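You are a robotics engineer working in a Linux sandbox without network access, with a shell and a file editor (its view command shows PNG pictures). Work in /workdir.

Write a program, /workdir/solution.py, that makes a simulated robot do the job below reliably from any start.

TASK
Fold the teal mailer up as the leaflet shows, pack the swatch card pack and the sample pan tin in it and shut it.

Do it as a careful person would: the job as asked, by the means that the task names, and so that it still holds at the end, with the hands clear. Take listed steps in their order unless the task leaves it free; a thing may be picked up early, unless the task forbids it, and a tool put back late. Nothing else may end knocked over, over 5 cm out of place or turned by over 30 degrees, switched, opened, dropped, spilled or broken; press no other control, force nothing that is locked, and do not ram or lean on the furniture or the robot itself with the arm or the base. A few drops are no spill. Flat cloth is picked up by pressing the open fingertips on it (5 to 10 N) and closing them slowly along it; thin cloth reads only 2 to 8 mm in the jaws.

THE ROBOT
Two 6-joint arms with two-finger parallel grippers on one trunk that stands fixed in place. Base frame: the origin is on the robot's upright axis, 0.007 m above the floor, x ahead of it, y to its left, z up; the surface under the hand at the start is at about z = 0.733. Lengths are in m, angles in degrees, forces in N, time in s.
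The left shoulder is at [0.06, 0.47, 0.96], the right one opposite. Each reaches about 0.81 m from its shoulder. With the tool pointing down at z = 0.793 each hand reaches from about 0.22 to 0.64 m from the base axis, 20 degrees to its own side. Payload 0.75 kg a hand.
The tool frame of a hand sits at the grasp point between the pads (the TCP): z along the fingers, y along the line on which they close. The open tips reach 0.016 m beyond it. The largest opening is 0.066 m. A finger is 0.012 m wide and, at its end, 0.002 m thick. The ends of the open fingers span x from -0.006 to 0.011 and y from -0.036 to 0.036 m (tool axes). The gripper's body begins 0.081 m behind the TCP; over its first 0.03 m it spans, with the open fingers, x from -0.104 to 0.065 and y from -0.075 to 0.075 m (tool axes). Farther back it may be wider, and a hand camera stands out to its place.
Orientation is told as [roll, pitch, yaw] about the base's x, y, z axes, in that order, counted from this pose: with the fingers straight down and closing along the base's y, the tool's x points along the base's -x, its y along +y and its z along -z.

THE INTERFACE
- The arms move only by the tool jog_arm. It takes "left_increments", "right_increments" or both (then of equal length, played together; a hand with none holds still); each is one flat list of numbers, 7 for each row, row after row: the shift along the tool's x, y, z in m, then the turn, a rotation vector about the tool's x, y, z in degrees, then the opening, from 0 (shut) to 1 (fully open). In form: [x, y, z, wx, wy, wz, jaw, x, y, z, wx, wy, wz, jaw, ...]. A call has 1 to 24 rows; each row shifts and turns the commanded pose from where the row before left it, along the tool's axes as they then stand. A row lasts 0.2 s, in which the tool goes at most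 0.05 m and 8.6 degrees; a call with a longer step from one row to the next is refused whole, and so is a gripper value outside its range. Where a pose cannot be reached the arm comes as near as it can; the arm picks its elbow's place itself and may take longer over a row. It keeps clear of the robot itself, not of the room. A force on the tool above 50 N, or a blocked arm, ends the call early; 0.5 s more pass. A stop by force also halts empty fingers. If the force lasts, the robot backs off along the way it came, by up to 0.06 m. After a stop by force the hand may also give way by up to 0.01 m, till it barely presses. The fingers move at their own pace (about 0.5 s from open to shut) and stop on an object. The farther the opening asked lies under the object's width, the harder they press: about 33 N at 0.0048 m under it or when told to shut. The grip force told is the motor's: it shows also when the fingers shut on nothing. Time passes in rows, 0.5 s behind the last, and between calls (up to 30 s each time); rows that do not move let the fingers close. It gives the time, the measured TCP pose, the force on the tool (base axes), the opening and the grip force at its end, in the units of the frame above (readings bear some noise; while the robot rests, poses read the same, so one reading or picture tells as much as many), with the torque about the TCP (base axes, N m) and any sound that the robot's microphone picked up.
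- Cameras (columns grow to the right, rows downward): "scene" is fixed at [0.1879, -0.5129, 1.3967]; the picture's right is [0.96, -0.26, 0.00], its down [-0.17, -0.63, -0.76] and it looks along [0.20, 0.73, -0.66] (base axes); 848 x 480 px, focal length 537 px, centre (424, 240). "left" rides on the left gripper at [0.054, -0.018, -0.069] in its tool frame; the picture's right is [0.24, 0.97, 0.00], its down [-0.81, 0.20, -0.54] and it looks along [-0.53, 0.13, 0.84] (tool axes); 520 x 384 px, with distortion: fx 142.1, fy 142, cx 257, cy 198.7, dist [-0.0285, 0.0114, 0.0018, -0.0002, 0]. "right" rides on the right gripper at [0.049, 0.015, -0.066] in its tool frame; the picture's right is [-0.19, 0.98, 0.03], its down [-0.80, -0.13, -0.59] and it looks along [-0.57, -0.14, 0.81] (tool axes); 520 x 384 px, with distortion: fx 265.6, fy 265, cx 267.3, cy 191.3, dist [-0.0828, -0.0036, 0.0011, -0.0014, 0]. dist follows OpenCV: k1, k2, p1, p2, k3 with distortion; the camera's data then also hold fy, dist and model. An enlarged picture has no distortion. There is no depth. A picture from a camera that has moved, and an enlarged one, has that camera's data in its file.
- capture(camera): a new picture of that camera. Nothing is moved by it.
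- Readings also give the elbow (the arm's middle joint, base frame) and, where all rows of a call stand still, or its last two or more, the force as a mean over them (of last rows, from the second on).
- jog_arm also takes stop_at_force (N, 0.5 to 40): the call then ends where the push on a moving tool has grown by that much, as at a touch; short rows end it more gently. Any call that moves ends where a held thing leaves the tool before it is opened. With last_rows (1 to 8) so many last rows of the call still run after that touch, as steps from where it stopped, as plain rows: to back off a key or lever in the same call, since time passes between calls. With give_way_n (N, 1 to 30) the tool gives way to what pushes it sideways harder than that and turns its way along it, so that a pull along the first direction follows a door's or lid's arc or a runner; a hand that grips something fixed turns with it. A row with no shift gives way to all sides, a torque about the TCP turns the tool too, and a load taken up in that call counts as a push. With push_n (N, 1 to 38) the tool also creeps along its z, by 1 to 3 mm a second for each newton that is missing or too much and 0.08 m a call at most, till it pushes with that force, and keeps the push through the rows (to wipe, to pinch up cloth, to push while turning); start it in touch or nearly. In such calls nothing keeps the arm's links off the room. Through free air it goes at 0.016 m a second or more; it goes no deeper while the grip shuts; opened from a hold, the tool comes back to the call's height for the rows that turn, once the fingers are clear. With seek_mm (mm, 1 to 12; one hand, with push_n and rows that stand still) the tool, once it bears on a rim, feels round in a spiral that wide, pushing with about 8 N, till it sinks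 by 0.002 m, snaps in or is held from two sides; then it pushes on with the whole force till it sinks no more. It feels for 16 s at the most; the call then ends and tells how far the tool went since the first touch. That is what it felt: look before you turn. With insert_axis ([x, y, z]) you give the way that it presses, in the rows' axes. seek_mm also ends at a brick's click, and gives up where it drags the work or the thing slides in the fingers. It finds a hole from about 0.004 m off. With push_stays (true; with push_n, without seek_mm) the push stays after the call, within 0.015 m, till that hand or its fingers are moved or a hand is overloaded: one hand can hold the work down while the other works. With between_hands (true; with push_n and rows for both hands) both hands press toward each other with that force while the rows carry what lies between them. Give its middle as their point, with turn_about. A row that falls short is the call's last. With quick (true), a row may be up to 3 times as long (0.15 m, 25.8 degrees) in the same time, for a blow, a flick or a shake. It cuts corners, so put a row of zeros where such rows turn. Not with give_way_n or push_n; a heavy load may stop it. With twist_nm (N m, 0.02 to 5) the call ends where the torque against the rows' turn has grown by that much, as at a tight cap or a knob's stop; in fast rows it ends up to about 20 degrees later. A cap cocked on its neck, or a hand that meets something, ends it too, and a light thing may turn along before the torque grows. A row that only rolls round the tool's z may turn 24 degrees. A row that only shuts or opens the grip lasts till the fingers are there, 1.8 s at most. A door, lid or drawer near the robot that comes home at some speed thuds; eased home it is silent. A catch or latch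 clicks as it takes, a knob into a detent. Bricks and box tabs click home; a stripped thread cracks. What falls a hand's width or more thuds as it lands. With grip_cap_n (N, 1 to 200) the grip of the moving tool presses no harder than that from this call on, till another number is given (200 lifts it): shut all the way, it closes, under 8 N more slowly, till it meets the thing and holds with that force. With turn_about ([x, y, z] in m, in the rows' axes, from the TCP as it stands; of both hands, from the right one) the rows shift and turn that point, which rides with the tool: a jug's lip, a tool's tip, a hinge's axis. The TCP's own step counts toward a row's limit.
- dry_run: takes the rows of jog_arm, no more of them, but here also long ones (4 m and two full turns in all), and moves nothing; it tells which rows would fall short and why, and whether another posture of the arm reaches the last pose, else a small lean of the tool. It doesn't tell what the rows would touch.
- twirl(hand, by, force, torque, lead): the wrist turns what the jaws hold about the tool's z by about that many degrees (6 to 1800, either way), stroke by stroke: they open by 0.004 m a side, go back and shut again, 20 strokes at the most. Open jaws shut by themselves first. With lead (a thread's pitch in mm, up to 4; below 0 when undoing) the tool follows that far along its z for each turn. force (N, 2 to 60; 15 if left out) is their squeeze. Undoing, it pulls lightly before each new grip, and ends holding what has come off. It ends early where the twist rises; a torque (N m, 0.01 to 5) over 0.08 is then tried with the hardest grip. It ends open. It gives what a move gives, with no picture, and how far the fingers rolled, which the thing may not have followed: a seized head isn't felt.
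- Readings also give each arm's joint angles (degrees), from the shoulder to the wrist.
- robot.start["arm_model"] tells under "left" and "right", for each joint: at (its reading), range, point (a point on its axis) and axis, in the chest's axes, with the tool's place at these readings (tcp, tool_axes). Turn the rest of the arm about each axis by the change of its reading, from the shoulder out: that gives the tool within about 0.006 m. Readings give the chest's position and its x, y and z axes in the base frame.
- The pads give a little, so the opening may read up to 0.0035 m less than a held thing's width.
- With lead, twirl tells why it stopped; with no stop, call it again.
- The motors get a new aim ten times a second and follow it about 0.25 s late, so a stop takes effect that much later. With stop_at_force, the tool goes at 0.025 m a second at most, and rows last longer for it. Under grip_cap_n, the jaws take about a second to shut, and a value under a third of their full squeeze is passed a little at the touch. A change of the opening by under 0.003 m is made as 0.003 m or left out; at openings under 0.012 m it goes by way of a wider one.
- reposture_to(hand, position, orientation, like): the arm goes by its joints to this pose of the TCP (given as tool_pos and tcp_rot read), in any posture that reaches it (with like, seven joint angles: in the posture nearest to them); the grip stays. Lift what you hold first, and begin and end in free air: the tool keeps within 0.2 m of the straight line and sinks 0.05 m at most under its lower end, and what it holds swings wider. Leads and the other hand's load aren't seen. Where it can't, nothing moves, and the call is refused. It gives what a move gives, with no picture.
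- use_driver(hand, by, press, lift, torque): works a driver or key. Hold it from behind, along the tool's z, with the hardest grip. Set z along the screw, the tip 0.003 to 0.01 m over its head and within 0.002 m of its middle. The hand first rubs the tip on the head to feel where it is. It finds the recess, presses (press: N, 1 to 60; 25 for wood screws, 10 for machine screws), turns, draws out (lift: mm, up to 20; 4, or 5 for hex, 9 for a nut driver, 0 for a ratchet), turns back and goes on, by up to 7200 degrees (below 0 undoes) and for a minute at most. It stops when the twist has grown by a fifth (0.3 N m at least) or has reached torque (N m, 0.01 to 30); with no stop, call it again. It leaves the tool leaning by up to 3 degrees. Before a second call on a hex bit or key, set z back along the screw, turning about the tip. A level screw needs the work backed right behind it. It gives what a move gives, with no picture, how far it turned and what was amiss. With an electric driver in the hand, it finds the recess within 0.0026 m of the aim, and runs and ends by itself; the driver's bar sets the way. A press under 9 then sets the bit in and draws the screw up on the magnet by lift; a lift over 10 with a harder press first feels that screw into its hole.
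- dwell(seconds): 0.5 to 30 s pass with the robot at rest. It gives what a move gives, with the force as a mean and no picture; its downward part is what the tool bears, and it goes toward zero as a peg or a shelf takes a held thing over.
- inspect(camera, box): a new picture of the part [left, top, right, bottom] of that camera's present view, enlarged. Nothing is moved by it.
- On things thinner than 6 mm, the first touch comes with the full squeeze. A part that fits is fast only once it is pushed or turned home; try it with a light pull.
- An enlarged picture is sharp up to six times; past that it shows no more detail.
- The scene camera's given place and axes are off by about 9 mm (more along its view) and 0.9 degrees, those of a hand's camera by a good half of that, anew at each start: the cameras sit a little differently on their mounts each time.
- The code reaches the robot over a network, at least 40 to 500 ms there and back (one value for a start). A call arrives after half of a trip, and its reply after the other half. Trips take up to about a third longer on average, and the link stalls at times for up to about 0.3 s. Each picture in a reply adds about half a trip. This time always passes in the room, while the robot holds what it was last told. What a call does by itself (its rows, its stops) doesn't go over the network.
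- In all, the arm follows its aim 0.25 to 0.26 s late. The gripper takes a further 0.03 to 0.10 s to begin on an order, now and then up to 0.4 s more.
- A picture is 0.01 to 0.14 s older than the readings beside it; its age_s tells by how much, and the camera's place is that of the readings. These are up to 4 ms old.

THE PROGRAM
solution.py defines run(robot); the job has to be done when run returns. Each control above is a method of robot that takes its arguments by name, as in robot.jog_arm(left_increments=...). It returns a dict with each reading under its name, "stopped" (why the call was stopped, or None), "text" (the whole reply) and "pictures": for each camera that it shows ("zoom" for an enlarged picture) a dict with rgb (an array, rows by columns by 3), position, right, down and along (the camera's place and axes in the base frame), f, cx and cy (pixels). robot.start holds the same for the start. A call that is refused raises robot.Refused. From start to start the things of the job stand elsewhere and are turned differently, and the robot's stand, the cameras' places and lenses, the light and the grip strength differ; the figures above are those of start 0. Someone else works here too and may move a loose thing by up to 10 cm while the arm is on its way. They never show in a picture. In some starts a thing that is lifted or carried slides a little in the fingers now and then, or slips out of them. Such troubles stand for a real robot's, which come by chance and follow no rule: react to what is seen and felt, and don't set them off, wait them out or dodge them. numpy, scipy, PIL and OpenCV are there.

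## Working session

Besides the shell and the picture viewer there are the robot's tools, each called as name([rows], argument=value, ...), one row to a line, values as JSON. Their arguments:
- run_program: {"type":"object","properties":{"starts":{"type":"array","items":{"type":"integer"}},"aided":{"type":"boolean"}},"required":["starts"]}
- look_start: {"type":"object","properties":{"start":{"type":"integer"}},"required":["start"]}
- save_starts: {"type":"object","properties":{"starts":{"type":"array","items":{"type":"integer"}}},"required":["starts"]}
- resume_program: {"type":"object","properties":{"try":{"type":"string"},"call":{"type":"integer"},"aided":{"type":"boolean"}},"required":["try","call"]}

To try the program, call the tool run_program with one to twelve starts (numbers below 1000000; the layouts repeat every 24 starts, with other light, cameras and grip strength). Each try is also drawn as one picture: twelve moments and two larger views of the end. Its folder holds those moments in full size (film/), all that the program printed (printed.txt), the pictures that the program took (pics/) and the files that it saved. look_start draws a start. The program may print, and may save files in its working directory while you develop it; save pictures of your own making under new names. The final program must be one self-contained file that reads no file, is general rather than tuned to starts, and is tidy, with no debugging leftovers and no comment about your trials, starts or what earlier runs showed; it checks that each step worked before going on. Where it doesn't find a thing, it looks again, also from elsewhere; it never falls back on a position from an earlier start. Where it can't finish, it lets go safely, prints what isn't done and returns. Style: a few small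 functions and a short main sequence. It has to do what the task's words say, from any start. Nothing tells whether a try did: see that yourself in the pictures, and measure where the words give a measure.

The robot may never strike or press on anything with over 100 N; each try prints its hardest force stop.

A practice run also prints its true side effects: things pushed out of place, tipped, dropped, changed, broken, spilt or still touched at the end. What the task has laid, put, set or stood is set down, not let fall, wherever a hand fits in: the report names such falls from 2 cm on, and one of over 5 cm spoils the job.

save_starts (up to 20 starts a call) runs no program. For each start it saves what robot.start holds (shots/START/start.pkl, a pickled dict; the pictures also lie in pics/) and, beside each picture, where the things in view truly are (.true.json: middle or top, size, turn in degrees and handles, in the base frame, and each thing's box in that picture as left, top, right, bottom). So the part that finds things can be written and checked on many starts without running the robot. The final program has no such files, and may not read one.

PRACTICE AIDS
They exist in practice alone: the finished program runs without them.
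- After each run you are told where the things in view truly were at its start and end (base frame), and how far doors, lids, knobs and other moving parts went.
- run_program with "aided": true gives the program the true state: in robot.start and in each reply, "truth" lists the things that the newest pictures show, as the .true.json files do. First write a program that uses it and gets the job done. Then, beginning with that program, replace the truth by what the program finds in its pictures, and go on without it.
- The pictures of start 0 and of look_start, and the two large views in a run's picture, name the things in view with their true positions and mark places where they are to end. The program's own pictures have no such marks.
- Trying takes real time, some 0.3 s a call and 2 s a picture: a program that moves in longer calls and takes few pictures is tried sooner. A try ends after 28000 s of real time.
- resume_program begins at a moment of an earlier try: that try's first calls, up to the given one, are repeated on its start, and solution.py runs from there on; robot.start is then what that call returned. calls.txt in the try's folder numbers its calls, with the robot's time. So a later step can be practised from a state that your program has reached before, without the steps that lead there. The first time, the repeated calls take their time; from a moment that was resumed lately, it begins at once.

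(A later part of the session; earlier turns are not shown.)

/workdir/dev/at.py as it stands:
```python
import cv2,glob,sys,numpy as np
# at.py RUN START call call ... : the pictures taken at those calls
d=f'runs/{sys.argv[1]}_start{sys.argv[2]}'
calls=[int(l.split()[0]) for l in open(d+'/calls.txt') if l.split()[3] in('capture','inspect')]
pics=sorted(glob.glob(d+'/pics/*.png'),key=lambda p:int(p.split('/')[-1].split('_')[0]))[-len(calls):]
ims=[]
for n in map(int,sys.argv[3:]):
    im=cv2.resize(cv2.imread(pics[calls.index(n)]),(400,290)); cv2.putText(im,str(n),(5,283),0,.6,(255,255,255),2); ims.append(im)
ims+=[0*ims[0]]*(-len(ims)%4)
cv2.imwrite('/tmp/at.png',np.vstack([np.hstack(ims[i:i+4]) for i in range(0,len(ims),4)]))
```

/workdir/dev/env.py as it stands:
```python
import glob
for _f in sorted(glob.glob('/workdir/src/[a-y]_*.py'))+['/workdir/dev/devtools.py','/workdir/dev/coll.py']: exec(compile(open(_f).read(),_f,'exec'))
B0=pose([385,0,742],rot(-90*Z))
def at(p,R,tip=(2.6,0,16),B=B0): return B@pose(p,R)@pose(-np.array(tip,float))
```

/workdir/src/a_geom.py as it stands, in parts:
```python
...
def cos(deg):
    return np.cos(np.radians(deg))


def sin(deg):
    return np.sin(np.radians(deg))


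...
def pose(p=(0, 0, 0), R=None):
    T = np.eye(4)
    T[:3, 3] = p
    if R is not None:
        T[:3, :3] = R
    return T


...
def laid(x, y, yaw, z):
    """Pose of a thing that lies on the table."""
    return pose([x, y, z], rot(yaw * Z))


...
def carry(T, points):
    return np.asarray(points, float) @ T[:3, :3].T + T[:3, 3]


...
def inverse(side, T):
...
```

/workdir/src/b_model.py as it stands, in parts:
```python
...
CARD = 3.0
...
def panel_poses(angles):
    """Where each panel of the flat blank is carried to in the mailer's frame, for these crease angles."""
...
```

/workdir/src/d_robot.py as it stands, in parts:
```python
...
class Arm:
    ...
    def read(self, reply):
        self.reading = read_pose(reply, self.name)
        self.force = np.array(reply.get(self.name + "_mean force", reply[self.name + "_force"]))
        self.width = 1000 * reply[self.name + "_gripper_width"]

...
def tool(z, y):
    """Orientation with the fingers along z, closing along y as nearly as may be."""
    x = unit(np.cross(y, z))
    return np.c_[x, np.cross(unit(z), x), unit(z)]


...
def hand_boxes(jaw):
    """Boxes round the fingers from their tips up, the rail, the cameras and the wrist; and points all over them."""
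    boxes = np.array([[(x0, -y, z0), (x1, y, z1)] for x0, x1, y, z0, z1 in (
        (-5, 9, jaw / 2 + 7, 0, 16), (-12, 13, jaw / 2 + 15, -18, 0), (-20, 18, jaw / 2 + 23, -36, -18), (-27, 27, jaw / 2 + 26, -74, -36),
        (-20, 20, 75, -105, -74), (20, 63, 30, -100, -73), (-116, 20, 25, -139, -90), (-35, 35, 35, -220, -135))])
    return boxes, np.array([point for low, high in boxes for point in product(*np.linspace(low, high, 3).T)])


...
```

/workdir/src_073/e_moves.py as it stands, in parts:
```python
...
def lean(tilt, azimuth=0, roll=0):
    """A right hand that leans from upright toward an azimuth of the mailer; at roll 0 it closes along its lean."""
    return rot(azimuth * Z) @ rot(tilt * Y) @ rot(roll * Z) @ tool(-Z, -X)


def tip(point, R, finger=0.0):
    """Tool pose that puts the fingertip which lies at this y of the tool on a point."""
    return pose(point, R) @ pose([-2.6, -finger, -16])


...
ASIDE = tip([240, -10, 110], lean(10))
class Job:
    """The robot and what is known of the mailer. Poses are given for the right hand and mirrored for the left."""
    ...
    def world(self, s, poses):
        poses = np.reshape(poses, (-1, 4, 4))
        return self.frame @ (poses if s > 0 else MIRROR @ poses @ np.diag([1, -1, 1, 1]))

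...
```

View /tmp/at.png

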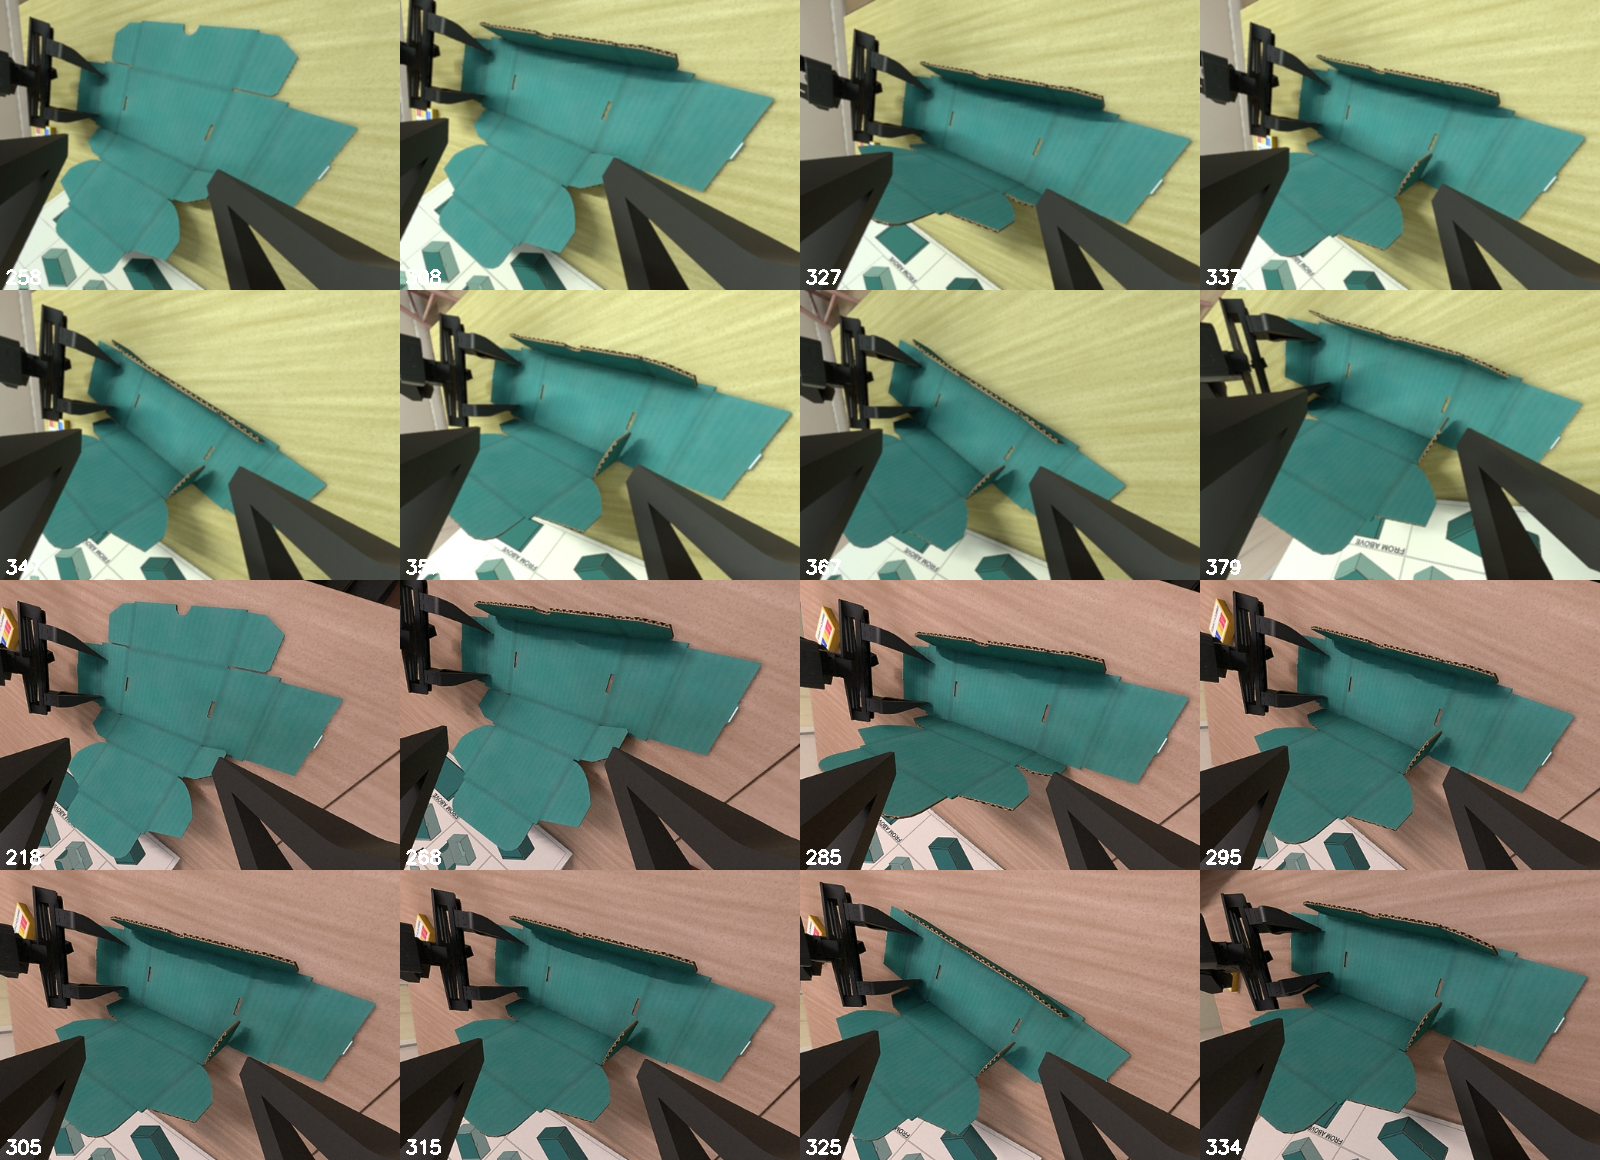

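```bash
cd /workdir && sed -n '/^def probe/,/^def set_out/p' src/k_place.py; cat > dev/t_hold.py <<'P'
exec(open('/workdir/dev/env.py').read())
def js(s,T):
    q=inverse(s,T); P=carry(T,hand_boxes(56)[1]); v=[70-q[1],q[2]-15,175-max(abs(q[2:])),126-q[4],q[4]-3,(P[:,::2]-[173,833]).max(1).min()]; k=int(np.argmin(v)); return v[k],'sewbBp'[k]
def at(angle, up,x=22,slant=38): return panel_poses({"front": angle})["front"] @ tip([x, -51.5 - up, CARD / 2], tool([-sin(slant), cos(slant), 0], Z))
P={'look':[pose([190,-25,280],lean(43))@pose([-52,0,68]),pose([130,-35,310],lean(30))@pose([-52,0,68]),pose([240,-35,260],lean(48))@pose([-52,0,68])],'aside':[ASIDE],
 'way':[pose(o)@at(88,77) for o in ([0,0,0],[45,-18,12],[115,-20,25])],'hold':[at(88,42)],'mid':[pose(o)@at(76,77,10,8) for o in ([0,0,-40],[45,-18,12],[115,-20,25])],'flat':[tip([128,0,CARD],lean(42,0,90))]}
for c in [(385,0,-90),(451,3,-117),(427,-45,-118),(415,0,-105),(400,0,-100),(360,0,-75),(340,0,-62),(485,0,-90),(385,100,-90),(385,-100,-90),(300,0,-90),(455,70,-90)]:
    job=Job(None,laid(*c,738))
    print(c,*['RL'[s<0]+':'+' '.join('%s %.0f%s'%(k,*min(js(s,T) for T in job.world(s,v))) for k,v in P.items() if min(js(s,T) for T in job.world(s,v))[0]<3) for s in(1,-1)],sep=' | ')
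P
python dev/t_hold.py
```

```text
def probe(job, s, T):
    """Presses the shut fingertips down at a pose on the mailer. Gives the height at which they stop."""
    job.rig.move({s: job.frame @ pose(14 * Z) @ T}, {s: 0})
    job.rig.settle(s, job.frame @ pose(7 * Z) @ T)
    job.rig.move({s: [job.frame @ pose(-1.5 * Z) @ T] * 2}, step=2)
    return job.hand(s)[2, 3]


def enter_slot(job, s, T):
    """Feels about a pose on the mailer till the shut fingertips sink into the slot there. Gives their pose in it, or None."""
    beside = probe(job, s, pose(-8 * X) @ T)
    if any(probe(job, s, pose(dx * X) @ T) < beside - 1.5 for dx in (0.3, -1.2, 1.8, 0.3, -2.7, 3.3, -4.2, 4.8)):
        return pose((beside - 3.6 - T[2, 3]) * Z) @ T


def near(A, B, mm, degrees):
    return (abs(place_of(inv(A) @ B)) < [mm, mm, degrees]).all()


def reached(s, held, frames):
    return list(takewhile(lambda frame: slack(s, frame @ held) > 0, frames))


def slide(job, s, T, frames):
    """Takes the mailer through poses by the fingertips in its slot, making up for their play as the pictures show it."""
    rig, held = job.rig, T
    for part in (*np.array_split(frames, 1 + len(frames) // 8), *[frames[-1:]] * 6):
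        if not (part := reached(s, held, part)) or near(job.frame, frames[-1], 3, 1.2):
            break
        rig.move({s: [frame @ held for frame in part]}, step=6, turn=3, stop_at_force=30)
        job.frame = track_mailer([rig.look_from_scene(), rig.look(s)], part[-1], job.angles)
        held = inv(job.frame) @ rig.arms[s].aim
        if norm((held - T)[:3, 3]) > 16:
            return
    rig.move({s: job.frame @ T}, step=3, turn=3)


def drag(job, path):
    """Slides the mailer along a path by a slot of its base, as far as one arm reaches."""
    rig = job.rig
    slots = [(s, tip([76.75 * x, 0, -0.5], tool(-Z, e * X))) for s, x, e in product((1, -1), repeat=3)]
    s, T = max(slots, key=lambda slot: len(reached(*slot, path)) + min(slack(slot[0], frame @ slot[1]) for frame in path) / 1000)
    if not (frames := reached(s, T, path)):
        raise Trouble("the mailer lies out of reach")
    rig.travel(s, in_reach(s, job.frame @ pose(120 * Z) @ T), OPEN, parked(s))
    if job.locate(rig.look(s)) and norm((job.frame - path[0])[:2, 3]) < 15:
        if (held := enter_slot(job, s, T)) is not None:
            with suppress(Trouble):  # the fingertips may jam on the table
                slide(job, s, held, frames)
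        job.shift(s, 60 * Z, step=6)


def set_out(job):
(385, 0, -90) | R: | L:
(451, 3, -117) | R:way 2B mid -1w | L:look -4e
(427, -45, -118) | R:way 1B hold 1B | L:look -4e
(415, 0, -105) | R:mid -4w | L:
(400, 0, -100) | R:mid 1w | L:
(360, 0, -75) | R: | L:mid -1w
(340, 0, -62) | R: | L:hold -2p mid -3p flat -3p
(485, 0, -90) | R: | L:
(385, 100, -90) | R: | L:
(385, -100, -90) | R: | L:
(300, 0, -90) | R:hold 3p mid -9p | L:hold 3p mid -9p
(455, 70, -90) | R: | L:
```

```bash
cd /workdir && python dev/at.py 088 14410 695 703 723 729 736 748 760 783 895 898 905 916; cat src/h_lid.py | sed -n '/^AJAR/,$p'
```

```text
AJAR = 52  # the lid's angle at which the wings are in, and the tuck flap can still swing over the front wall
TUCKED = 111, 116, 122  # the flap's angles to try for that: the less it is bent, the more spring it keeps to hold the lid shut


def behind_wing(lid, wing, gap, out=38):
    poses = panel_poses({"back": 89, "lid": lid, ("wing", 1): wing})
    return tip(carry(poses["wing", 1], [72 + out, 162, -gap]), lean(74, np.interp(wing, [0, 40], [9, -15]), 6))


def fold_wing(job, s, angle=153):
    """Sweeps a wing of the upright lid forward with a fingertip, in an arc made wider for the lid's give."""
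    lid, now = job.angles["lid"], job.angles["wing", s]
    job.travel(s, behind_wing(lid, now, 18, 75), 0)
    job.settle(s, behind_wing(lid, now, 18))
    job.go(s, [pose(-np.interp(turn, [now, now + 15, 125], [0, 14, 0]) * cos(now) * Y) @ behind_wing(lid, turn, 2)
               for turn in sweep(now, angle)], step=8)
    job.wait(25)
    job.go(s, [behind_wing(lid, turn, 2) for turn in sweep(angle, 60)] + [behind_wing(lid, 60, 50)], step=8)
    job.look(s, {("wing", s): 89}, {("wing", s): 25})
    return job.angles["wing", s] > 72


def fold_tuck(job, angle=112):
    """Pinches the tuck flap from its side and bends it forward."""
    def grip(turn, down=0):
        poses = panel_poses({**job.angles, "tuck": turn})
        return pose(-down * Z) @ poses["tuck"] @ tip([42, 240, CARD / 2], tool([-cos(22), -sin(22), 0], -Z))

    now = job.angles["tuck"]
    job.travel(1, grip(now) @ pose(-55 * Z), 30)
    job.settle(1, grip(now))
    job.grip(1, 0)
    job.go(1, [grip(turn, 5) for turn in sweep(now, angle)], step=5, turn=3)
    job.wait(15)
    job.go(1, [grip(turn, 2) for turn in sweep(angle, 0.56 * angle)], step=5, turn=3)
    job.grip(1, 24)
    job.go(1, grip(0.56 * angle) @ pose(-60 * Z))
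    job.look(1, {"lid": 3, "tuck": 0.56 * angle})
    return job.angles["tuck"] > 50


def straddle(lid, tuck, out=35, gap=0):
    """(pose, jaw) with one fingertip on the lid and one on the tuck flap, out mm from the crease between them."""
    poses = panel_poses({"back": 89.5, "lid": lid, "tuck": tuck})
    front, rear = carry(poses["tuck"], [-25, 209.3 + out, -gap]), carry(poses["lid"], [-25, 209.3 - out, -gap])
    R = rot(max(lid + tuck / 2 - 90, -5) * X) @ lean(np.interp(lid, [0, 50], [36, 20]), 0, 90)
    return tip(front, R, norm(front - rear) / 2), norm(front - rear)


def dip_tuck(job, s, angle):
    """Squeezes the tuck flap to an angle and lowers it. Raises it again unless it has gone in behind the front wall."""
    job.follow(s, [straddle(AJAR, tuck) for tuck in sweep(75, angle)], step=2)
    job.follow(s, [straddle(lid, angle) for lid in sweep(AJAR, 73)], step=2)
    if (job.hand(s) - straddle(73, angle)[0])[2, 3] < 12:
        return True
    job.follow(s, [straddle(AJAR, angle), straddle(AJAR, 75)], step=3)
    return False


def tuck_in(job, s):
    """Puts the tuck flap in behind the front wall, while the other hand backs the mailer."""
    if job.angles["lid"] > 68:
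        return True
    behind = tip([50, 57, 50], lean(30, 26, 145))
    job.travel(-s, pose([90, 10, 20]) @ behind, 0)
    job.settle(-s, pose(10 * Y) @ behind)
    job.go(-s, behind, step=2)
    if not any(dip_tuck(job, s, angle) for angle in TUCKED):
        raise Trouble("the tuck flap didn't go in behind the front wall")
    job.follow(s, [straddle(75, tuck, 33) for tuck in sweep(100, 30)], step=3)
    job.go(-s, [pose(10 * Y) @ behind, pose([90, 10, 20]) @ behind])
    job.angles.update(lid=75, tuck=90)
    return True


def press_lid(job, s):
    """Presses the lid down and holds it till its crease has taken a set."""
    job.follow(s, [straddle(lid, 0, 33, -4) for lid in sweep(75, 93)], step=3)
    job.angles.update(lid=91, tuck=88)
    job.wait(30)
    return True
```

View /tmp/at.png

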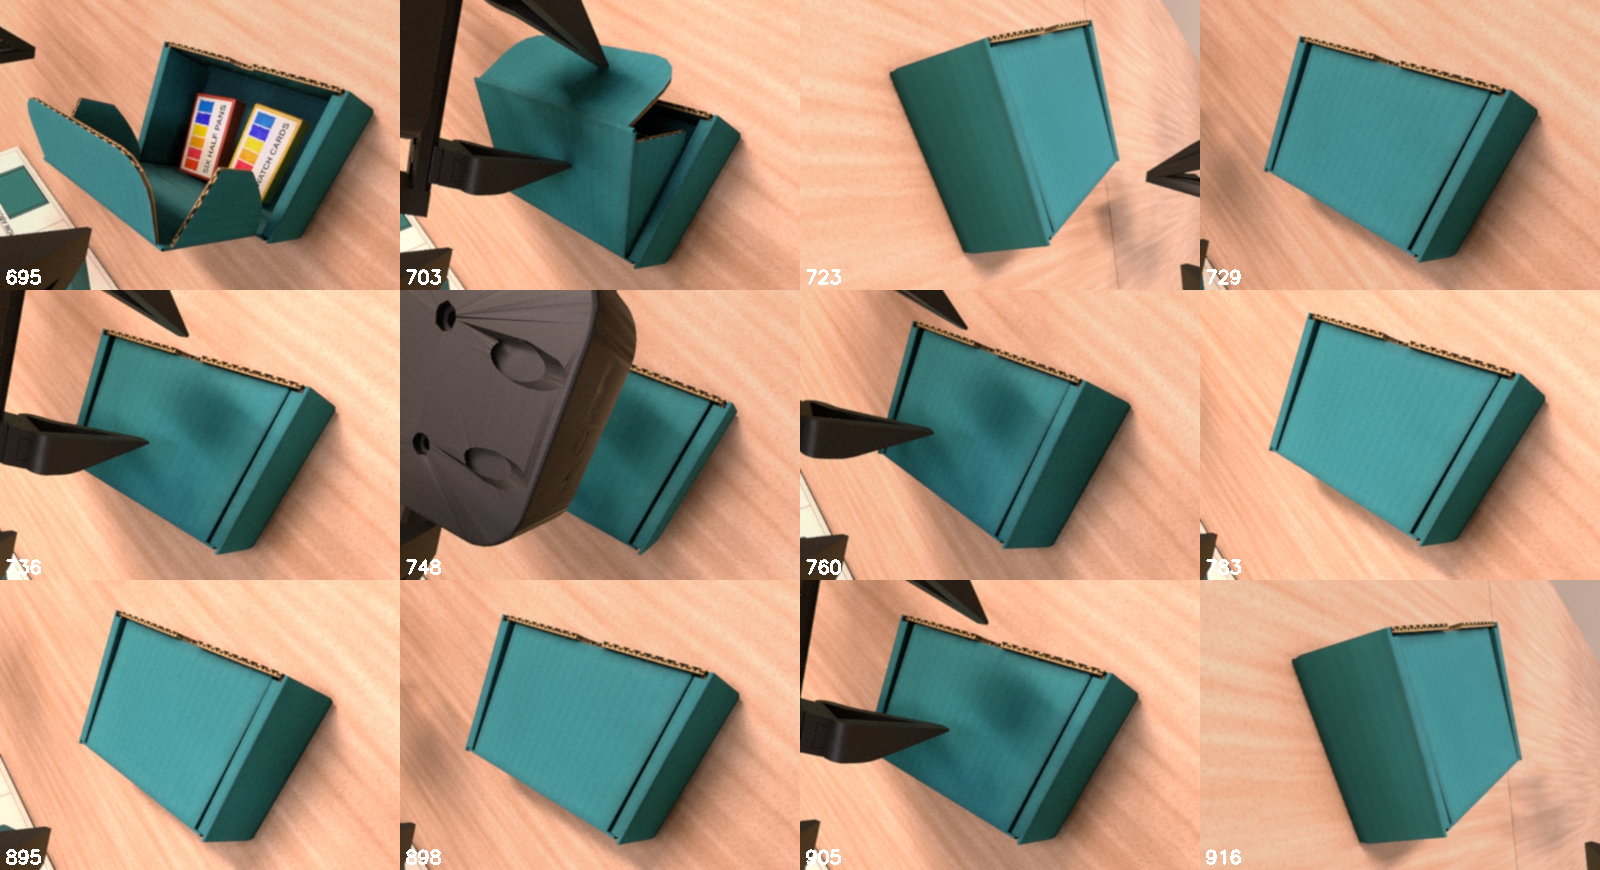

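```bash
cd /workdir && ls && wc -l src/*.py && cat src/m_main.py && cat src/l_holds.py
```

```text
__pycache__
cand_088.py
dev
final.sh
final_078.py
lg
lx
mk.sh
pics
runs
shots
solution.py
src
src_073
st
start0
view
  121 src/a_geom.py
  137 src/b_model.py
  293 src/c_vision.py
  283 src/d_robot.py
  143 src/e_moves.py
   61 src/f_walls.py
  138 src/g_sides.py
   85 src/h_lid.py
  120 src/i_items.py
  124 src/k_place.py
  100 src/l_holds.py
   49 src/m_main.py
 1654 total
# ---------------------------------------------------------------- the job

def fold_walls(job):
    work(job, (hold_flat, 1), (start_wall, -1, "back"))
    work(job, (hold_flat, 1), (start_wall, -1, "front"), (overbend_wall, -1, "front"), (overbend_wall, -1, "back"),
         (fold_ear, -1, "back"), (fold_ear, -1, "front"))


def fold_sides(job):
    work(job, (hold_front, -1), (fold_ear, 1, "back"), (fold_ear, 1, "front"), (stand_back_wall, 1), (raise_side, 1), (roll_side, 1))
    work(job, (hold_front, 1), (raise_side, -1), (roll_side, -1))


def pack(job):
    work(job, None, (pack_items,))


def crease_lid(job):
    work(job, (hold_front, -1), (fold_tuck,), (fold_wing, 1))
    work(job, (hold_middle, 1), (fold_wing, -1))


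def shut(job):
    """Shuts the lid, till it is seen from the side to stay down."""
    for _ in range(3):
        work(job, (hold_lid, 1), (tuck_in, 1), (press_lid, 1))
        job.wait(10)
        job.look(1, {"lid": 90}, {"lid": 65, "tuck": 75}, lower=28)
        if job.angles["lid"] > 86:
            return
    raise Trouble("the lid doesn't stay shut")


STAGES = [fold_walls, fold_sides, pack, crease_lid, shut]


def run(robot):
    job, undone = Job(Rig(robot), np.eye(4)), list(STAGES)
    try:
        job.frame = survey(job.rig)
        while undone:
            undone[0](job)
            del undone[0]
    except (Trouble, robot.Refused, ValueError) as trouble:
        print("Stopped: %s. Not done: %s." % (trouble, ", ".join(stage.__name__.replace("_", " ") for stage in undone)))
    with suppress(Trouble, robot.Refused):
        free_hands(job)


# ---------------------------------------------------------------- holding the mailer for the other hand

def hold_flat(job, s):
    """Holds the mailer down by a flat side panel."""
    T = tip([128, 0, CARD], lean(42, 0, 90))
    let_go(job)
    if job.angles["back"] < 60:
        set_out(job)
    job.holder, job.way_out = s, [pose(3 * Z) @ T, pose(50 * Z) @ T]
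    job.press(s, T, 10, 60)
    job.look(-s)
    return norm((job.hand(s) - T)[:3, 3]) < 15


def hold_front(job, s, x=22, slant=38, height=42, entry=88):
    """Pinches the front wall, sets it upright, draws the mailer back if it has strayed and presses it down."""
    def at(angle, up):
        return panel_poses({"front": angle})["front"] @ tip([x, -51.5 - up, CARD / 2], tool([-sin(slant), cos(slant), 0], Z))

    let_go(job)
    job.look(s)
    out = pose(52 * (cos(entry) - cos(job.angles["front"])) * Y)
    way = [at(entry, height + 6)] + [pose(offset) @ at(entry, 77) for offset in ([0, 0, 0], [45, -18, 12], [115, -20, 25])]
    job.travel(s, way[-1], 56)
    job.go(s, [way[2], out @ way[1]])
    job.holder, job.way_out = s, [at(88, height), *way]
    job.go(s, [out @ way[0], at(88, height)])
    job.settle(s, at(88, height))
    job.grip(s, 0)
    job.frame = laid(*np.clip(place_of(job.frame), *WORKPLACE), job.frame[2, 3])
    job.go(s, [at(88, height), at(88, height - 6)], step=5)
    job.look(-s, {"front": 88})
    return norm((job.hand(s) - at(88, height))[:3, 3]) < 8


def hold_middle(job, s):
    """Pinches the front wall in between the wings."""
    return hold_front(job, s, 10, 8, 36, 76)


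def hold_lid(job, s):
    """Pushes the lid half down by the root of its tuck flap, and spreads the fingers over both."""
    job.travel(s, ASIDE, OPEN)
    job.look(-s)
    lid, tuck = min(job.angles["lid"], AJAR), min(job.angles["tuck"], 70)
    T, jaw = straddle(lid, tuck, 16)
    job.travel(s, pose([150, 0, 35]) @ T, jaw)
    job.go(s, [pose(30 * Z) @ T, pose(5 * Z) @ T])
    job.holder, job.way_out = s, [pose(offset) @ straddle(AJAR, 75)[0] for offset in (70 * Z, [150, 0, 70])]
    job.follow(s, [straddle(turn, tuck + 10, 16, -1) for turn in sweep(lid, AJAR)], step=3)
    job.follow(s, [straddle(AJAR, 75, gap=-1)], step=2)
    job.look(-s, {"lid": max(job.angles["lid"], AJAR), "tuck": 73})
    if job.angles["lid"] > 40:
        return True
    for side in (s, -s):  # a wing has come down on a side wall
        work(job, (hold_middle, side), (fold_wing, -side, 158))
    return False


def let_go(job):
    if s := job.holder:
        job.holder = 0
        job.go(s, job.way_out[0])
        job.grip(s, max(50, job.rig.arms[s].jaw))
        job.go(s, job.way_out[1:])
        job.travel(s, ASIDE, OPEN)


def free_hands(job):
    """Puts back a thing that is being carried and takes both hands off the mailer."""
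    for s in (1, -1):
        if holds_item(job, s):
            job.shift(s, max(85 - job.hand(s)[2, 3], 0) * Z, step=8)
            job.rig.travel(s, pose(60 * Z) @ job.origin, 0)
            set_down(job, s, job.origin, 60 * Z)
        if s != job.holder:
            job.rig.withdraw(s)
    let_go(job)


def work(job, hold, *steps):
    """Does steps under a hold, if any; each is (function, arguments...). After a mishap it frees the hands, looks and goes on."""
    steps = list(steps)
    for attempt in range(4):
        try:
            if attempt:
                free_hands(job)
                job.look_round()
                job.look(-hold[1] if hold else 1, unsure=True)
            if hold:
                insist(job, *hold)
            while steps:
                insist(job, *steps[0])
                del steps[0]
            return let_go(job)
        except Trouble:
            if attempt == 3:
                raise
```

```bash
cd /workdir && cat src/e_moves.py && cat src/f_walls.py
```

```text
# ---------------------------------------------------------------- hand poses at the mailer

MIRROR = np.diag([-1.0, 1, 1, 1])


def lean(tilt, azimuth=0, roll=0):
    """A right hand that leans from upright toward an azimuth of the mailer; at roll 0 it closes along its lean."""
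    return rot(azimuth * Z) @ rot(tilt * Y) @ rot(roll * Z) @ tool(-Z, -X)


def tip(point, R, finger=0.0):
    """Tool pose that puts the fingertip which lies at this y of the tool on a point."""
    return pose(point, R) @ pose([-2.6, -finger, -16])


def sweep(first, last, step=8):
    return np.linspace(first, last, 2 + int(abs(last - first) / step))


ASIDE = tip([240, -10, 110], lean(10))


class Job:
    """The robot and what is known of the mailer. Poses are given for the right hand and mirrored for the left."""

    def __init__(self, rig, frame):
        self.rig, self.frame = rig, frame
        self.angles = {name: 0.0 for name in PANELS}
        self.play = {"base": 0, "lid": 4}  # by how many degrees each crease may shift unbidden
        self.items = []
        self.origin = None  # where a hand took the thing that it carries
        self.holder, self.way_out = 0, []  # the side of the hand that holds the mailer, and its way off it

    def world(self, s, poses):
        poses = np.reshape(poses, (-1, 4, 4))
        return self.frame @ (poses if s > 0 else MIRROR @ poses @ np.diag([1, -1, 1, 1]))

    def local(self, s, T):
        T = inv(self.frame) @ T
        return T if s > 0 else MIRROR @ T @ np.diag([1, -1, 1, 1])

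    def go(self, s, poses, jaw=None, **options):
        return self.rig.move({s: self.world(s, poses)}, None if jaw is None else {s: jaw}, **options)

    def follow(self, s, keys, step):
        """Goes through (pose, jaw) pairs, opening or closing the jaws along the way."""
        arm = self.rig.arms[s]
        route, path = [(arm.aim, arm.jaw)] + [(self.world(s, T)[0], jaw) for T, jaw in keys], []
        for (A, a), (B, b) in zip(route, route[1:]):
            count = 1 + int(max(norm((B - A)[:3, 3]), abs(b - a), 1.5 * norm(rotvec(A[:3, :3].T @ B[:3, :3]))) / step)
            path += [(blend(A, B, u), a + u * (b - a)) for u in np.arange(1, count + 1) / count]
        self.rig.play({s: path})

    def travel(self, s, T, jaw):
        """Goes to a pose in free air, round by the hand's own side."""
        step = inv(self.hand(s)) @ T
        if norm(step[:3, 3]) < 60 and norm(rotvec(step[:3, :3])) < 20:
            return self.go(s, T, jaw)
        self.rig.travel(s, self.world(s, T)[0], jaw, self.world(s, ASIDE)[0])

    def settle(self, s, T):
        self.rig.settle(s, self.world(s, T)[0])

    def hand(self, s):
        return self.local(s, self.rig.arms[s].now())

    def shift(self, s, *offsets, **options):
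        """Moves the hand through offsets from where it is aimed."""
        here = self.local(s, self.rig.arms[s].aim)
        return self.go(s, [pose(offset) @ here for offset in offsets], **options)

    def grip(self, s, jaw, **options):
        self.rig.move({s: [self.rig.arms[s].aim] * 3}, {s: jaw}, **options)
        return self.rig.arms[s].width

    def press(self, s, T, depth, jaw=0, above=50):
        """Comes down on a pose and presses depth mm beyond the touch. Gives how far above the pose it touched."""
        self.travel(s, pose(above * Z) @ T, jaw)
        self.settle(s, pose(7 * Z) @ T)
        return (self.local(s, self.rig.touch(s, self.world(s, T)[0], depth)) - T)[2, 3]

    def locate(self, view, outcomes=({},), unsure=False):
        """Takes the mailer's place and angles from a picture, and tells whether they fit it.

        Each of the outcomes tells how the creases that were worked on may stand now."""
        def fit(changes):
            doubts = {**self.play, **{name: 5 * self.play.get(name, 4) for name in (PANELS if unsure else changes)}}
            return fit_mailer(view, self.frame, {**self.angles, **changes}, {name: by for name, by in doubts.items() if by})

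        self.play = {**{name: 4 for changes in outcomes for name in changes}, **self.play}
        frame, angles, share = max(map(fit, outcomes), key=lambda result: result[2])
        if share > 0.72:
            self.frame, self.angles = frame, angles
        return share > 0.72

    def look_round(self, sides=(1, -1), offset=0):
        """Seeks the mailer and the things to pack all over the table. Gives the pictures."""
        views = self.rig.overview(self.frame[2, 3], sides, offset)
        guesses = place_of(self.frame) + list(product(range(-120, 121, 30), range(-120, 121, 30), range(-45, 46, 15)))
        self.frame = search_mailer(views, self.angles, guesses, self.frame[2, 3])
        self.items = find_items(views, self.frame[2, 3])
        return views

    def look(self, s, *outcomes, unsure=False, lower=0):
        """Locates the mailer from above a hand's side, or from so many degrees lower."""
        arm, outcomes = self.rig.arms[s], outcomes or [{}]
        self.angles.update(outcomes[0])
        upmost = arm.mount[:3, :3] @ [0, -arm.lens.lens["cy"] / arm.lens.lens["f"], 1]
        for attempt, (eye, tilt) in enumerate((([190, -25, 280], 43), ([130, -35, 310], 30), ([240, -35, 260], 48))):
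            if attempt:
                self.look_round([s], 40 * attempt)
            R = lean(tilt + lower) @ rot(max(18 - atan2(upmost[0], upmost[2]), 0) * Y)
            self.travel(s, pose(rot(lower * Y) @ eye, R) @ pose([-52, 0, 68]), OPEN)
            if self.locate(self.rig.look(s, cloud(self.frame, self.angles)), outcomes, unsure or attempt > 1):
                return
        raise Trouble("the mailer isn't seen as it should be")

    def wait(self, seconds):
        self.rig.robot.dwell(seconds=seconds)


def insist(job, step, *arguments):
    """Does a step, and again while it tells that it hasn't worked."""
    if not any(step(job, *arguments) for _ in range(3)):
        raise Trouble("the step '%s' didn't work" % step.__name__.replace("_", " "))


def lift_edge(job, s, hinge, length):
    """Presses a fingertip against the cut edge of a flat side flap, bends the flap up by it and holds it there."""
    def at(turn, beyond=-1.0, force=9.0):
        out = cos(turn) * X + sin(turn) * Z
        push = -force * (out + hinge[1] / 250 * Y)
        give = push / 1.4 + swing * (swing @ push)
        return tip(hinge + (length + beyond) * out + give, lean(15), -OPEN / 2)

    swing = np.cross(Z, hinge + length * X - job.local(s, pose(shoulder(s)))[:3, 3]) / 420  # the way the arm gives most
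    floor = job.press(s, at(0, 4, 0), 2, OPEN)
    job.go(s, [pose((floor - 2) * Z) @ at(0, 0, 0), pose((floor - 1.5) * Z) @ at(0)], step=2)
    job.go(s, pose((floor + 3) * Z) @ at(0), step=0.3)
    job.go(s, [at(turn) for turn in sweep(10, 45)], step=3)
    job.wait(10)


# ---------------------------------------------------------------- the front and back walls

END = {"front": -1, "back": 1}


def ear_grip(wall, angle, ear, slant, flip):
    """The hand's pose with a wall's ear between its fingers, which slant in from the ear's top corner."""
    R = tool([-cos(slant), -END[wall] * sin(slant), 0], flip * Z)
    name = wall + " ear", 1
    return panel_poses({wall: angle, name: ear})[name] @ tip([98, END[wall] * 90, CARD / 2], R)


def lift_ear(job, s, wall):
    """Bends a flat ear up by its edge, so that a finger fits under it."""
    lift_edge(job, s, np.array([80, END[wall] * 76, CARD / 2]), 47)
    job.shift(s, [15, 0, 3], [28, 0, 7], step=4)
    job.look(s, {(wall + " ear", s): 20})


def start_wall(job, s, wall):
    """Lifts a wall's ear off the table, pinches it and raises the wall by it."""
    def grip(a, ear):
        return ear_grip(wall, a, ear, slant, 1)

    y, (slant, angle, ear) = END[wall] * 90, {"back": (15, 79, 28), "front": (8, 60, 56)}[wall]
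    lift_ear(job, s, wall)
    R = grip(0, 50)[:3, :3]
    job.travel(s, tip([137, y, 40], R, -20), 40)
    job.settle(s, tip([137, y, 5], R, -20))
    job.follow(s, [(tip([80 + r * cos(a), y, CARD / 2 + r * sin(a)], R, -jaw / 2), jaw)
                   for a, r, jaw in ((4, 40, 40), (15, 36, 36), (25, 30, 30), (35, 24, 24), (45, 18, 20))], step=5)
    job.go(s, [grip(0, 50)] * 3, 0)
    job.go(s, [grip(a, np.interp(a, [10, angle], [50, ear])) for a in sweep(0, angle)], step=5, turn=3)
    job.wait(20)
    job.go(s, [grip(0.8 * angle, 15 + ear / 2), grip(0.57 * angle, 30)], step=5, turn=3)
    job.grip(s, 20)
    job.go(s, grip(0.57 * angle, 30) @ pose(-50 * Z))
    job.look(s, {wall: 0.53 * angle, (wall + " ear", s): 27})
    return job.angles[wall] > 20


def overbend_wall(job, s, wall, angle=155):
    """Cranks a raised wall over to an angle by its ear and holds it there, so that its crease takes a set."""
    def grip(a):
        return ear_grip(wall, a, np.interp(a, [now, max(105, now + 5), 130], [ear, -5, -22]), 37, -END[wall])

    now, ear = job.angles[wall], job.angles[wall + " ear", s]
    job.travel(s, grip(now) @ pose(-50 * Z), 24)
    job.settle(s, grip(now))
    job.grip(s, 0)
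    job.go(s, [grip(a) for a in sweep(now, 120)], step=5, turn=3)
    job.go(s, [grip(a) for a in sweep(120, angle)], step=5, turn=3)
    job.wait(30)
    job.go(s, grip(angle))
    job.go(s, [grip(a) for a in sweep(angle, 105)] + [ear_grip(wall, 90, -8, 37, -END[wall])], step=5, turn=3)
    job.grip(s, 24)
    job.go(s, ear_grip(wall, 90, -8, 37, -END[wall]) @ pose(-50 * Z))
    job.look(s, {wall: 85, (wall + " ear", s): -4, (wall + " ear", -s): -10})
    return job.angles[wall] > 76
```

```bash
cd /workdir && cat src/g_sides.py && cat src/h_lid.py
```

```text
# ---------------------------------------------------------------- the ears and the side walls

def fold_ear(job, s, wall, angle=145):
    """Sweeps an ear of an upright wall round to an angle with a fingertip, and holds it there."""
    def at(turn, gap=0.0, out=38):
        poses = panel_poses({wall: job.angles[wall], (wall + " ear", 1): turn})
        azimuth = 4 if e < 0 else np.interp(turn, [0, 100], [0, -22])
        return tip(carry(poses[wall + " ear", 1], [80 + out, e * (83.5 + gap / 4), -gap]), lean(52, azimuth, 15 * e))

    e, now = END[wall], job.angles[wall + " ear", s]
    job.travel(s, at(now, 18, 70) @ pose(-20 * Z), 0)
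    job.go(s, at(now, 18))
    job.go(s, [at(turn, 2) for turn in sweep(now, angle)], step=8)
    job.wait(25)
    job.go(s, [at(turn, 2) for turn in sweep(angle, 55)], step=8)
    job.go(s, at(55, 2) @ pose(-45 * Z))
    job.look(s, {wall: 78, (wall + " ear", s): 85})
    return job.angles[wall + " ear", s] > 76


def stand_back_wall(job, s):
    """Pushes the back wall upright from behind."""
    def at(angle, gap=0.0):
        return tip(carry(panel_poses({"back": angle})["back"], [70, 98, -gap]), lean(65, 16, 100))

    job.travel(s, at(70, 22) @ pose(-75 * Z), 0)
    job.go(s, at(70, 22))
    job.go(s, [at(75), at(89), at(86) @ pose(-20 * Z)], step=5)
    job.go(s, at(80) @ pose(-75 * Z))
    job.look(s, {"back": 84})
    return job.angles["back"] > 78


def astride(x, z, tilt=0, jaw=0, y=0):
    """The hand over a side wall, leaning away from the lid, with its inner fingertip at x and z."""
    return tip([x, y, z], rot((30 - 0.6 * max(tilt, 0)) * X) @ lean(tilt), jaw / 2)


def raise_side(job, s):
    """Lifts a side flap by its edge, gets a finger under it and pushes it up till its outer wall stands."""
    def under(turn, radius):
        return tip([83.3 + radius * cos(turn), -27, CARD / 2 + radius * sin(turn)], lean(50), -OPEN / 2)

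    arm = job.rig.arms[s]
    lift_edge(job, s, np.array([148.1, -27, CARD / 2]), 54.9)
    if arm.lag() > 8:  # the fingertip still bears on the edge, which will now stay off the table
        job.shift(s, [15, 0, 3], [34, 0, 5], step=4)
        job.settle(s, under(2, 128))
        job.go(s, [under(2, 108), under(10, 101)], step=3)
    job.go(s, [under(20, 98)] * 2, step=5, turn=3)
    if arm.lag() < 7:
        job.go(s, [under(turn, np.interp(turn, [20, 40, 80, 108], [98, 101, 101, 97])) for turn in sweep(22, 108, 4)], step=5)
        job.wait(20)
        job.go(s, [under(turn, 98) for turn in (90, 70, 43)], step=8)
    job.go(s, under(36, 155), step=8)
    job.look(s, {("outer", s): 50, ("top", s): 16, ("inner", s): 5}, {("outer", s): 5, ("top", s): 5, ("inner", s): 10})
    return job.angles["outer", s] > 35


def crease_top(job, s):
    """Stands a raised outer wall up and folds the strip along its top over."""
    job.travel(s, astride(190, 60, 47), 0)
    job.settle(s, astride(150, 40, 47))
    job.go(s, [astride(83.3 + 70.6 * cos(a), CARD / 2 + 70.6 * sin(a), 47) for a in sweep(40, 92)], step=4)
    job.go(s, [astride(x, z, 47) for x, z in ((76, 70), (70, 67), (68, 60), (68, 53))], step=2)
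    job.wait(20)
    job.go(s, [astride(x, z, 47) for x, z in ((72, 70), (100, 72), (145, 50))], step=5)


def roll_inner(job, s):
    """Holds the outer wall up with one finger and rolls the inner wall down with the other, till its tab meets the base."""
    def rolled(angle):
        x, z = 77.5 - 46 * cos(angle) - 1.5 * sin(angle), 61.5 - 46 * sin(angle) + 1.5 * cos(angle)
        tilt = np.interp(angle, [-55, -20, 0, 50], [58, 35, 25, 0])
        jaw = min((86 - x) / cos(tilt), OPEN)
        return astride(x, z, tilt, jaw, -tilt / 6), jaw

    first = rolled(-55)[0]
    job.follow(s, [(pose(offset) @ first, OPEN) for offset in ([62, 0, 0], [40, 0, -4], [20, 0, -1], [0, 0, 0])], step=5)
    job.follow(s, [rolled(angle) for angle in sweep(-55, 76)], step=3)
    job.go(s, [astride(79, 17)] * 3, 0, step=2)


def latch_inner(job, s, squeeze):
    """Pinches a rolled wall shut at its foot and, with so many newtons of grip, draws its tab down into the slot."""
    for _ in range(4):
        job.go(s, astride(78, 11), 24, step=2)
        job.go(s, [astride(79, 11), astride(79, 11)])
        job.go(s, [astride(80, 11)] * 4, 0)
        if job.grip(s, 0) < 10.5:
            break
    job.grip(s, 0, grip_cap_n=squeeze)
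    height = job.hand(s)[2, 3]
    for _ in range(6):
        job.shift(s, -4 * Z, step=2)
        if job.rig.clicked or job.hand(s)[2, 3] < min(height - 4, 9) or job.rig.arms[s].force[2] > 31:
            break
    job.go(s, astride(80, 11), step=4)
    job.grip(s, 30, grip_cap_n=200)


def is_rolled(job, s):
    job.look(s, {("outer", s): 90, ("top", s): 86, ("inner", s): 93, "back": 88}, {("outer", s): 52, ("top", s): 50, ("inner", s): 62})
    return job.angles["outer", s] > 80


def press_top(job, s):
    """Presses a rolled wall's tab right home, with the fingertips across the wall's top."""
    T = tip([78, 0, 61], rot(20 * Z) @ rot(28 * X) @ lean(0, 0, -90))
    job.travel(s, pose([40, -10, 40]) @ T, 0)
    job.settle(s, pose(9 * Z) @ T)
    job.go(s, [pose([2, 0, -15]) @ T] * 4, step=3)
    job.go(s, pose(25 * Z) @ T)


def roll_side(job, s):
    """Rolls a raised side flap over the ears, till its tab is heard and seen to be home."""
    job.rig.clicked = False
    crease_top(job, s)
    roll_inner(job, s)
    for squeeze in (6, 12):
        if not job.rig.clicked:
            latch_inner(job, s, squeeze)
    job.grip(s, 30)
    job.shift(s, 70 * Z)
    for presses in range(4):
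        if not is_rolled(job, s):
            return False
        if presses and job.rig.clicked or presses == 3:
            break
        press_top(job, s)
    for name in ("outer", "top", "inner", "front ear", "back ear"):
        job.angles[name, s] = 90
        del job.play[name, s]
    job.play.update(front=1.5, back=1.5)
    return True


# ---------------------------------------------------------------- the lid

AJAR = 52  # the lid's angle at which the wings are in, and the tuck flap can still swing over the front wall
TUCKED = 111, 116, 122  # the flap's angles to try for that: the less it is bent, the more spring it keeps to hold the lid shut


def behind_wing(lid, wing, gap, out=38):
    poses = panel_poses({"back": 89, "lid": lid, ("wing", 1): wing})
    return tip(carry(poses["wing", 1], [72 + out, 162, -gap]), lean(74, np.interp(wing, [0, 40], [9, -15]), 6))


def fold_wing(job, s, angle=153):
    """Sweeps a wing of the upright lid forward with a fingertip, in an arc made wider for the lid's give."""
    lid, now = job.angles["lid"], job.angles["wing", s]
    job.travel(s, behind_wing(lid, now, 18, 75), 0)
    job.settle(s, behind_wing(lid, now, 18))
    job.go(s, [pose(-np.interp(turn, [now, now + 15, 125], [0, 14, 0]) * cos(now) * Y) @ behind_wing(lid, turn, 2)
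               for turn in sweep(now, angle)], step=8)
    job.wait(25)
    job.go(s, [behind_wing(lid, turn, 2) for turn in sweep(angle, 60)] + [behind_wing(lid, 60, 50)], step=8)
    job.look(s, {("wing", s): 89}, {("wing", s): 25})
    return job.angles["wing", s] > 72


def fold_tuck(job, angle=112):
    """Pinches the tuck flap from its side and bends it forward."""
    def grip(turn, down=0):
        poses = panel_poses({**job.angles, "tuck": turn})
        return pose(-down * Z) @ poses["tuck"] @ tip([42, 240, CARD / 2], tool([-cos(22), -sin(22), 0], -Z))

    now = job.angles["tuck"]
    job.travel(1, grip(now) @ pose(-55 * Z), 30)
    job.settle(1, grip(now))
    job.grip(1, 0)
    job.go(1, [grip(turn, 5) for turn in sweep(now, angle)], step=5, turn=3)
    job.wait(15)
    job.go(1, [grip(turn, 2) for turn in sweep(angle, 0.56 * angle)], step=5, turn=3)
    job.grip(1, 24)
    job.go(1, grip(0.56 * angle) @ pose(-60 * Z))
    job.look(1, {"lid": 3, "tuck": 0.56 * angle})
    return job.angles["tuck"] > 50


def straddle(lid, tuck, out=35, gap=0):
    """(pose, jaw) with one fingertip on the lid and one on the tuck flap, out mm from the crease between them."""
    poses = panel_poses({"back": 89.5, "lid": lid, "tuck": tuck})
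    front, rear = carry(poses["tuck"], [-25, 209.3 + out, -gap]), carry(poses["lid"], [-25, 209.3 - out, -gap])
    R = rot(max(lid + tuck / 2 - 90, -5) * X) @ lean(np.interp(lid, [0, 50], [36, 20]), 0, 90)
    return tip(front, R, norm(front - rear) / 2), norm(front - rear)


def dip_tuck(job, s, angle):
    """Squeezes the tuck flap to an angle and lowers it. Raises it again unless it has gone in behind the front wall."""
    job.follow(s, [straddle(AJAR, tuck) for tuck in sweep(75, angle)], step=2)
    job.follow(s, [straddle(lid, angle) for lid in sweep(AJAR, 73)], step=2)
    if (job.hand(s) - straddle(73, angle)[0])[2, 3] < 12:
        return True
    job.follow(s, [straddle(AJAR, angle), straddle(AJAR, 75)], step=3)
    return False


def tuck_in(job, s):
    """Puts the tuck flap in behind the front wall, while the other hand backs the mailer."""
    if job.angles["lid"] > 68:
        return True
    behind = tip([50, 57, 50], lean(30, 26, 145))
    job.travel(-s, pose([90, 10, 20]) @ behind, 0)
    job.settle(-s, pose(10 * Y) @ behind)
    job.go(-s, behind, step=2)
    if not any(dip_tuck(job, s, angle) for angle in TUCKED):
        raise Trouble("the tuck flap didn't go in behind the front wall")
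    job.follow(s, [straddle(75, tuck, 33) for tuck in sweep(100, 30)], step=3)
    job.go(-s, [pose(10 * Y) @ behind, pose([90, 10, 20]) @ behind])
    job.angles.update(lid=75, tuck=90)
    return True


def press_lid(job, s):
    """Presses the lid down and holds it till its crease has taken a set."""
    job.follow(s, [straddle(lid, 0, 33, -4) for lid in sweep(75, 93)], step=3)
    job.angles.update(lid=91, tuck=88)
    job.wait(30)
    return True
```

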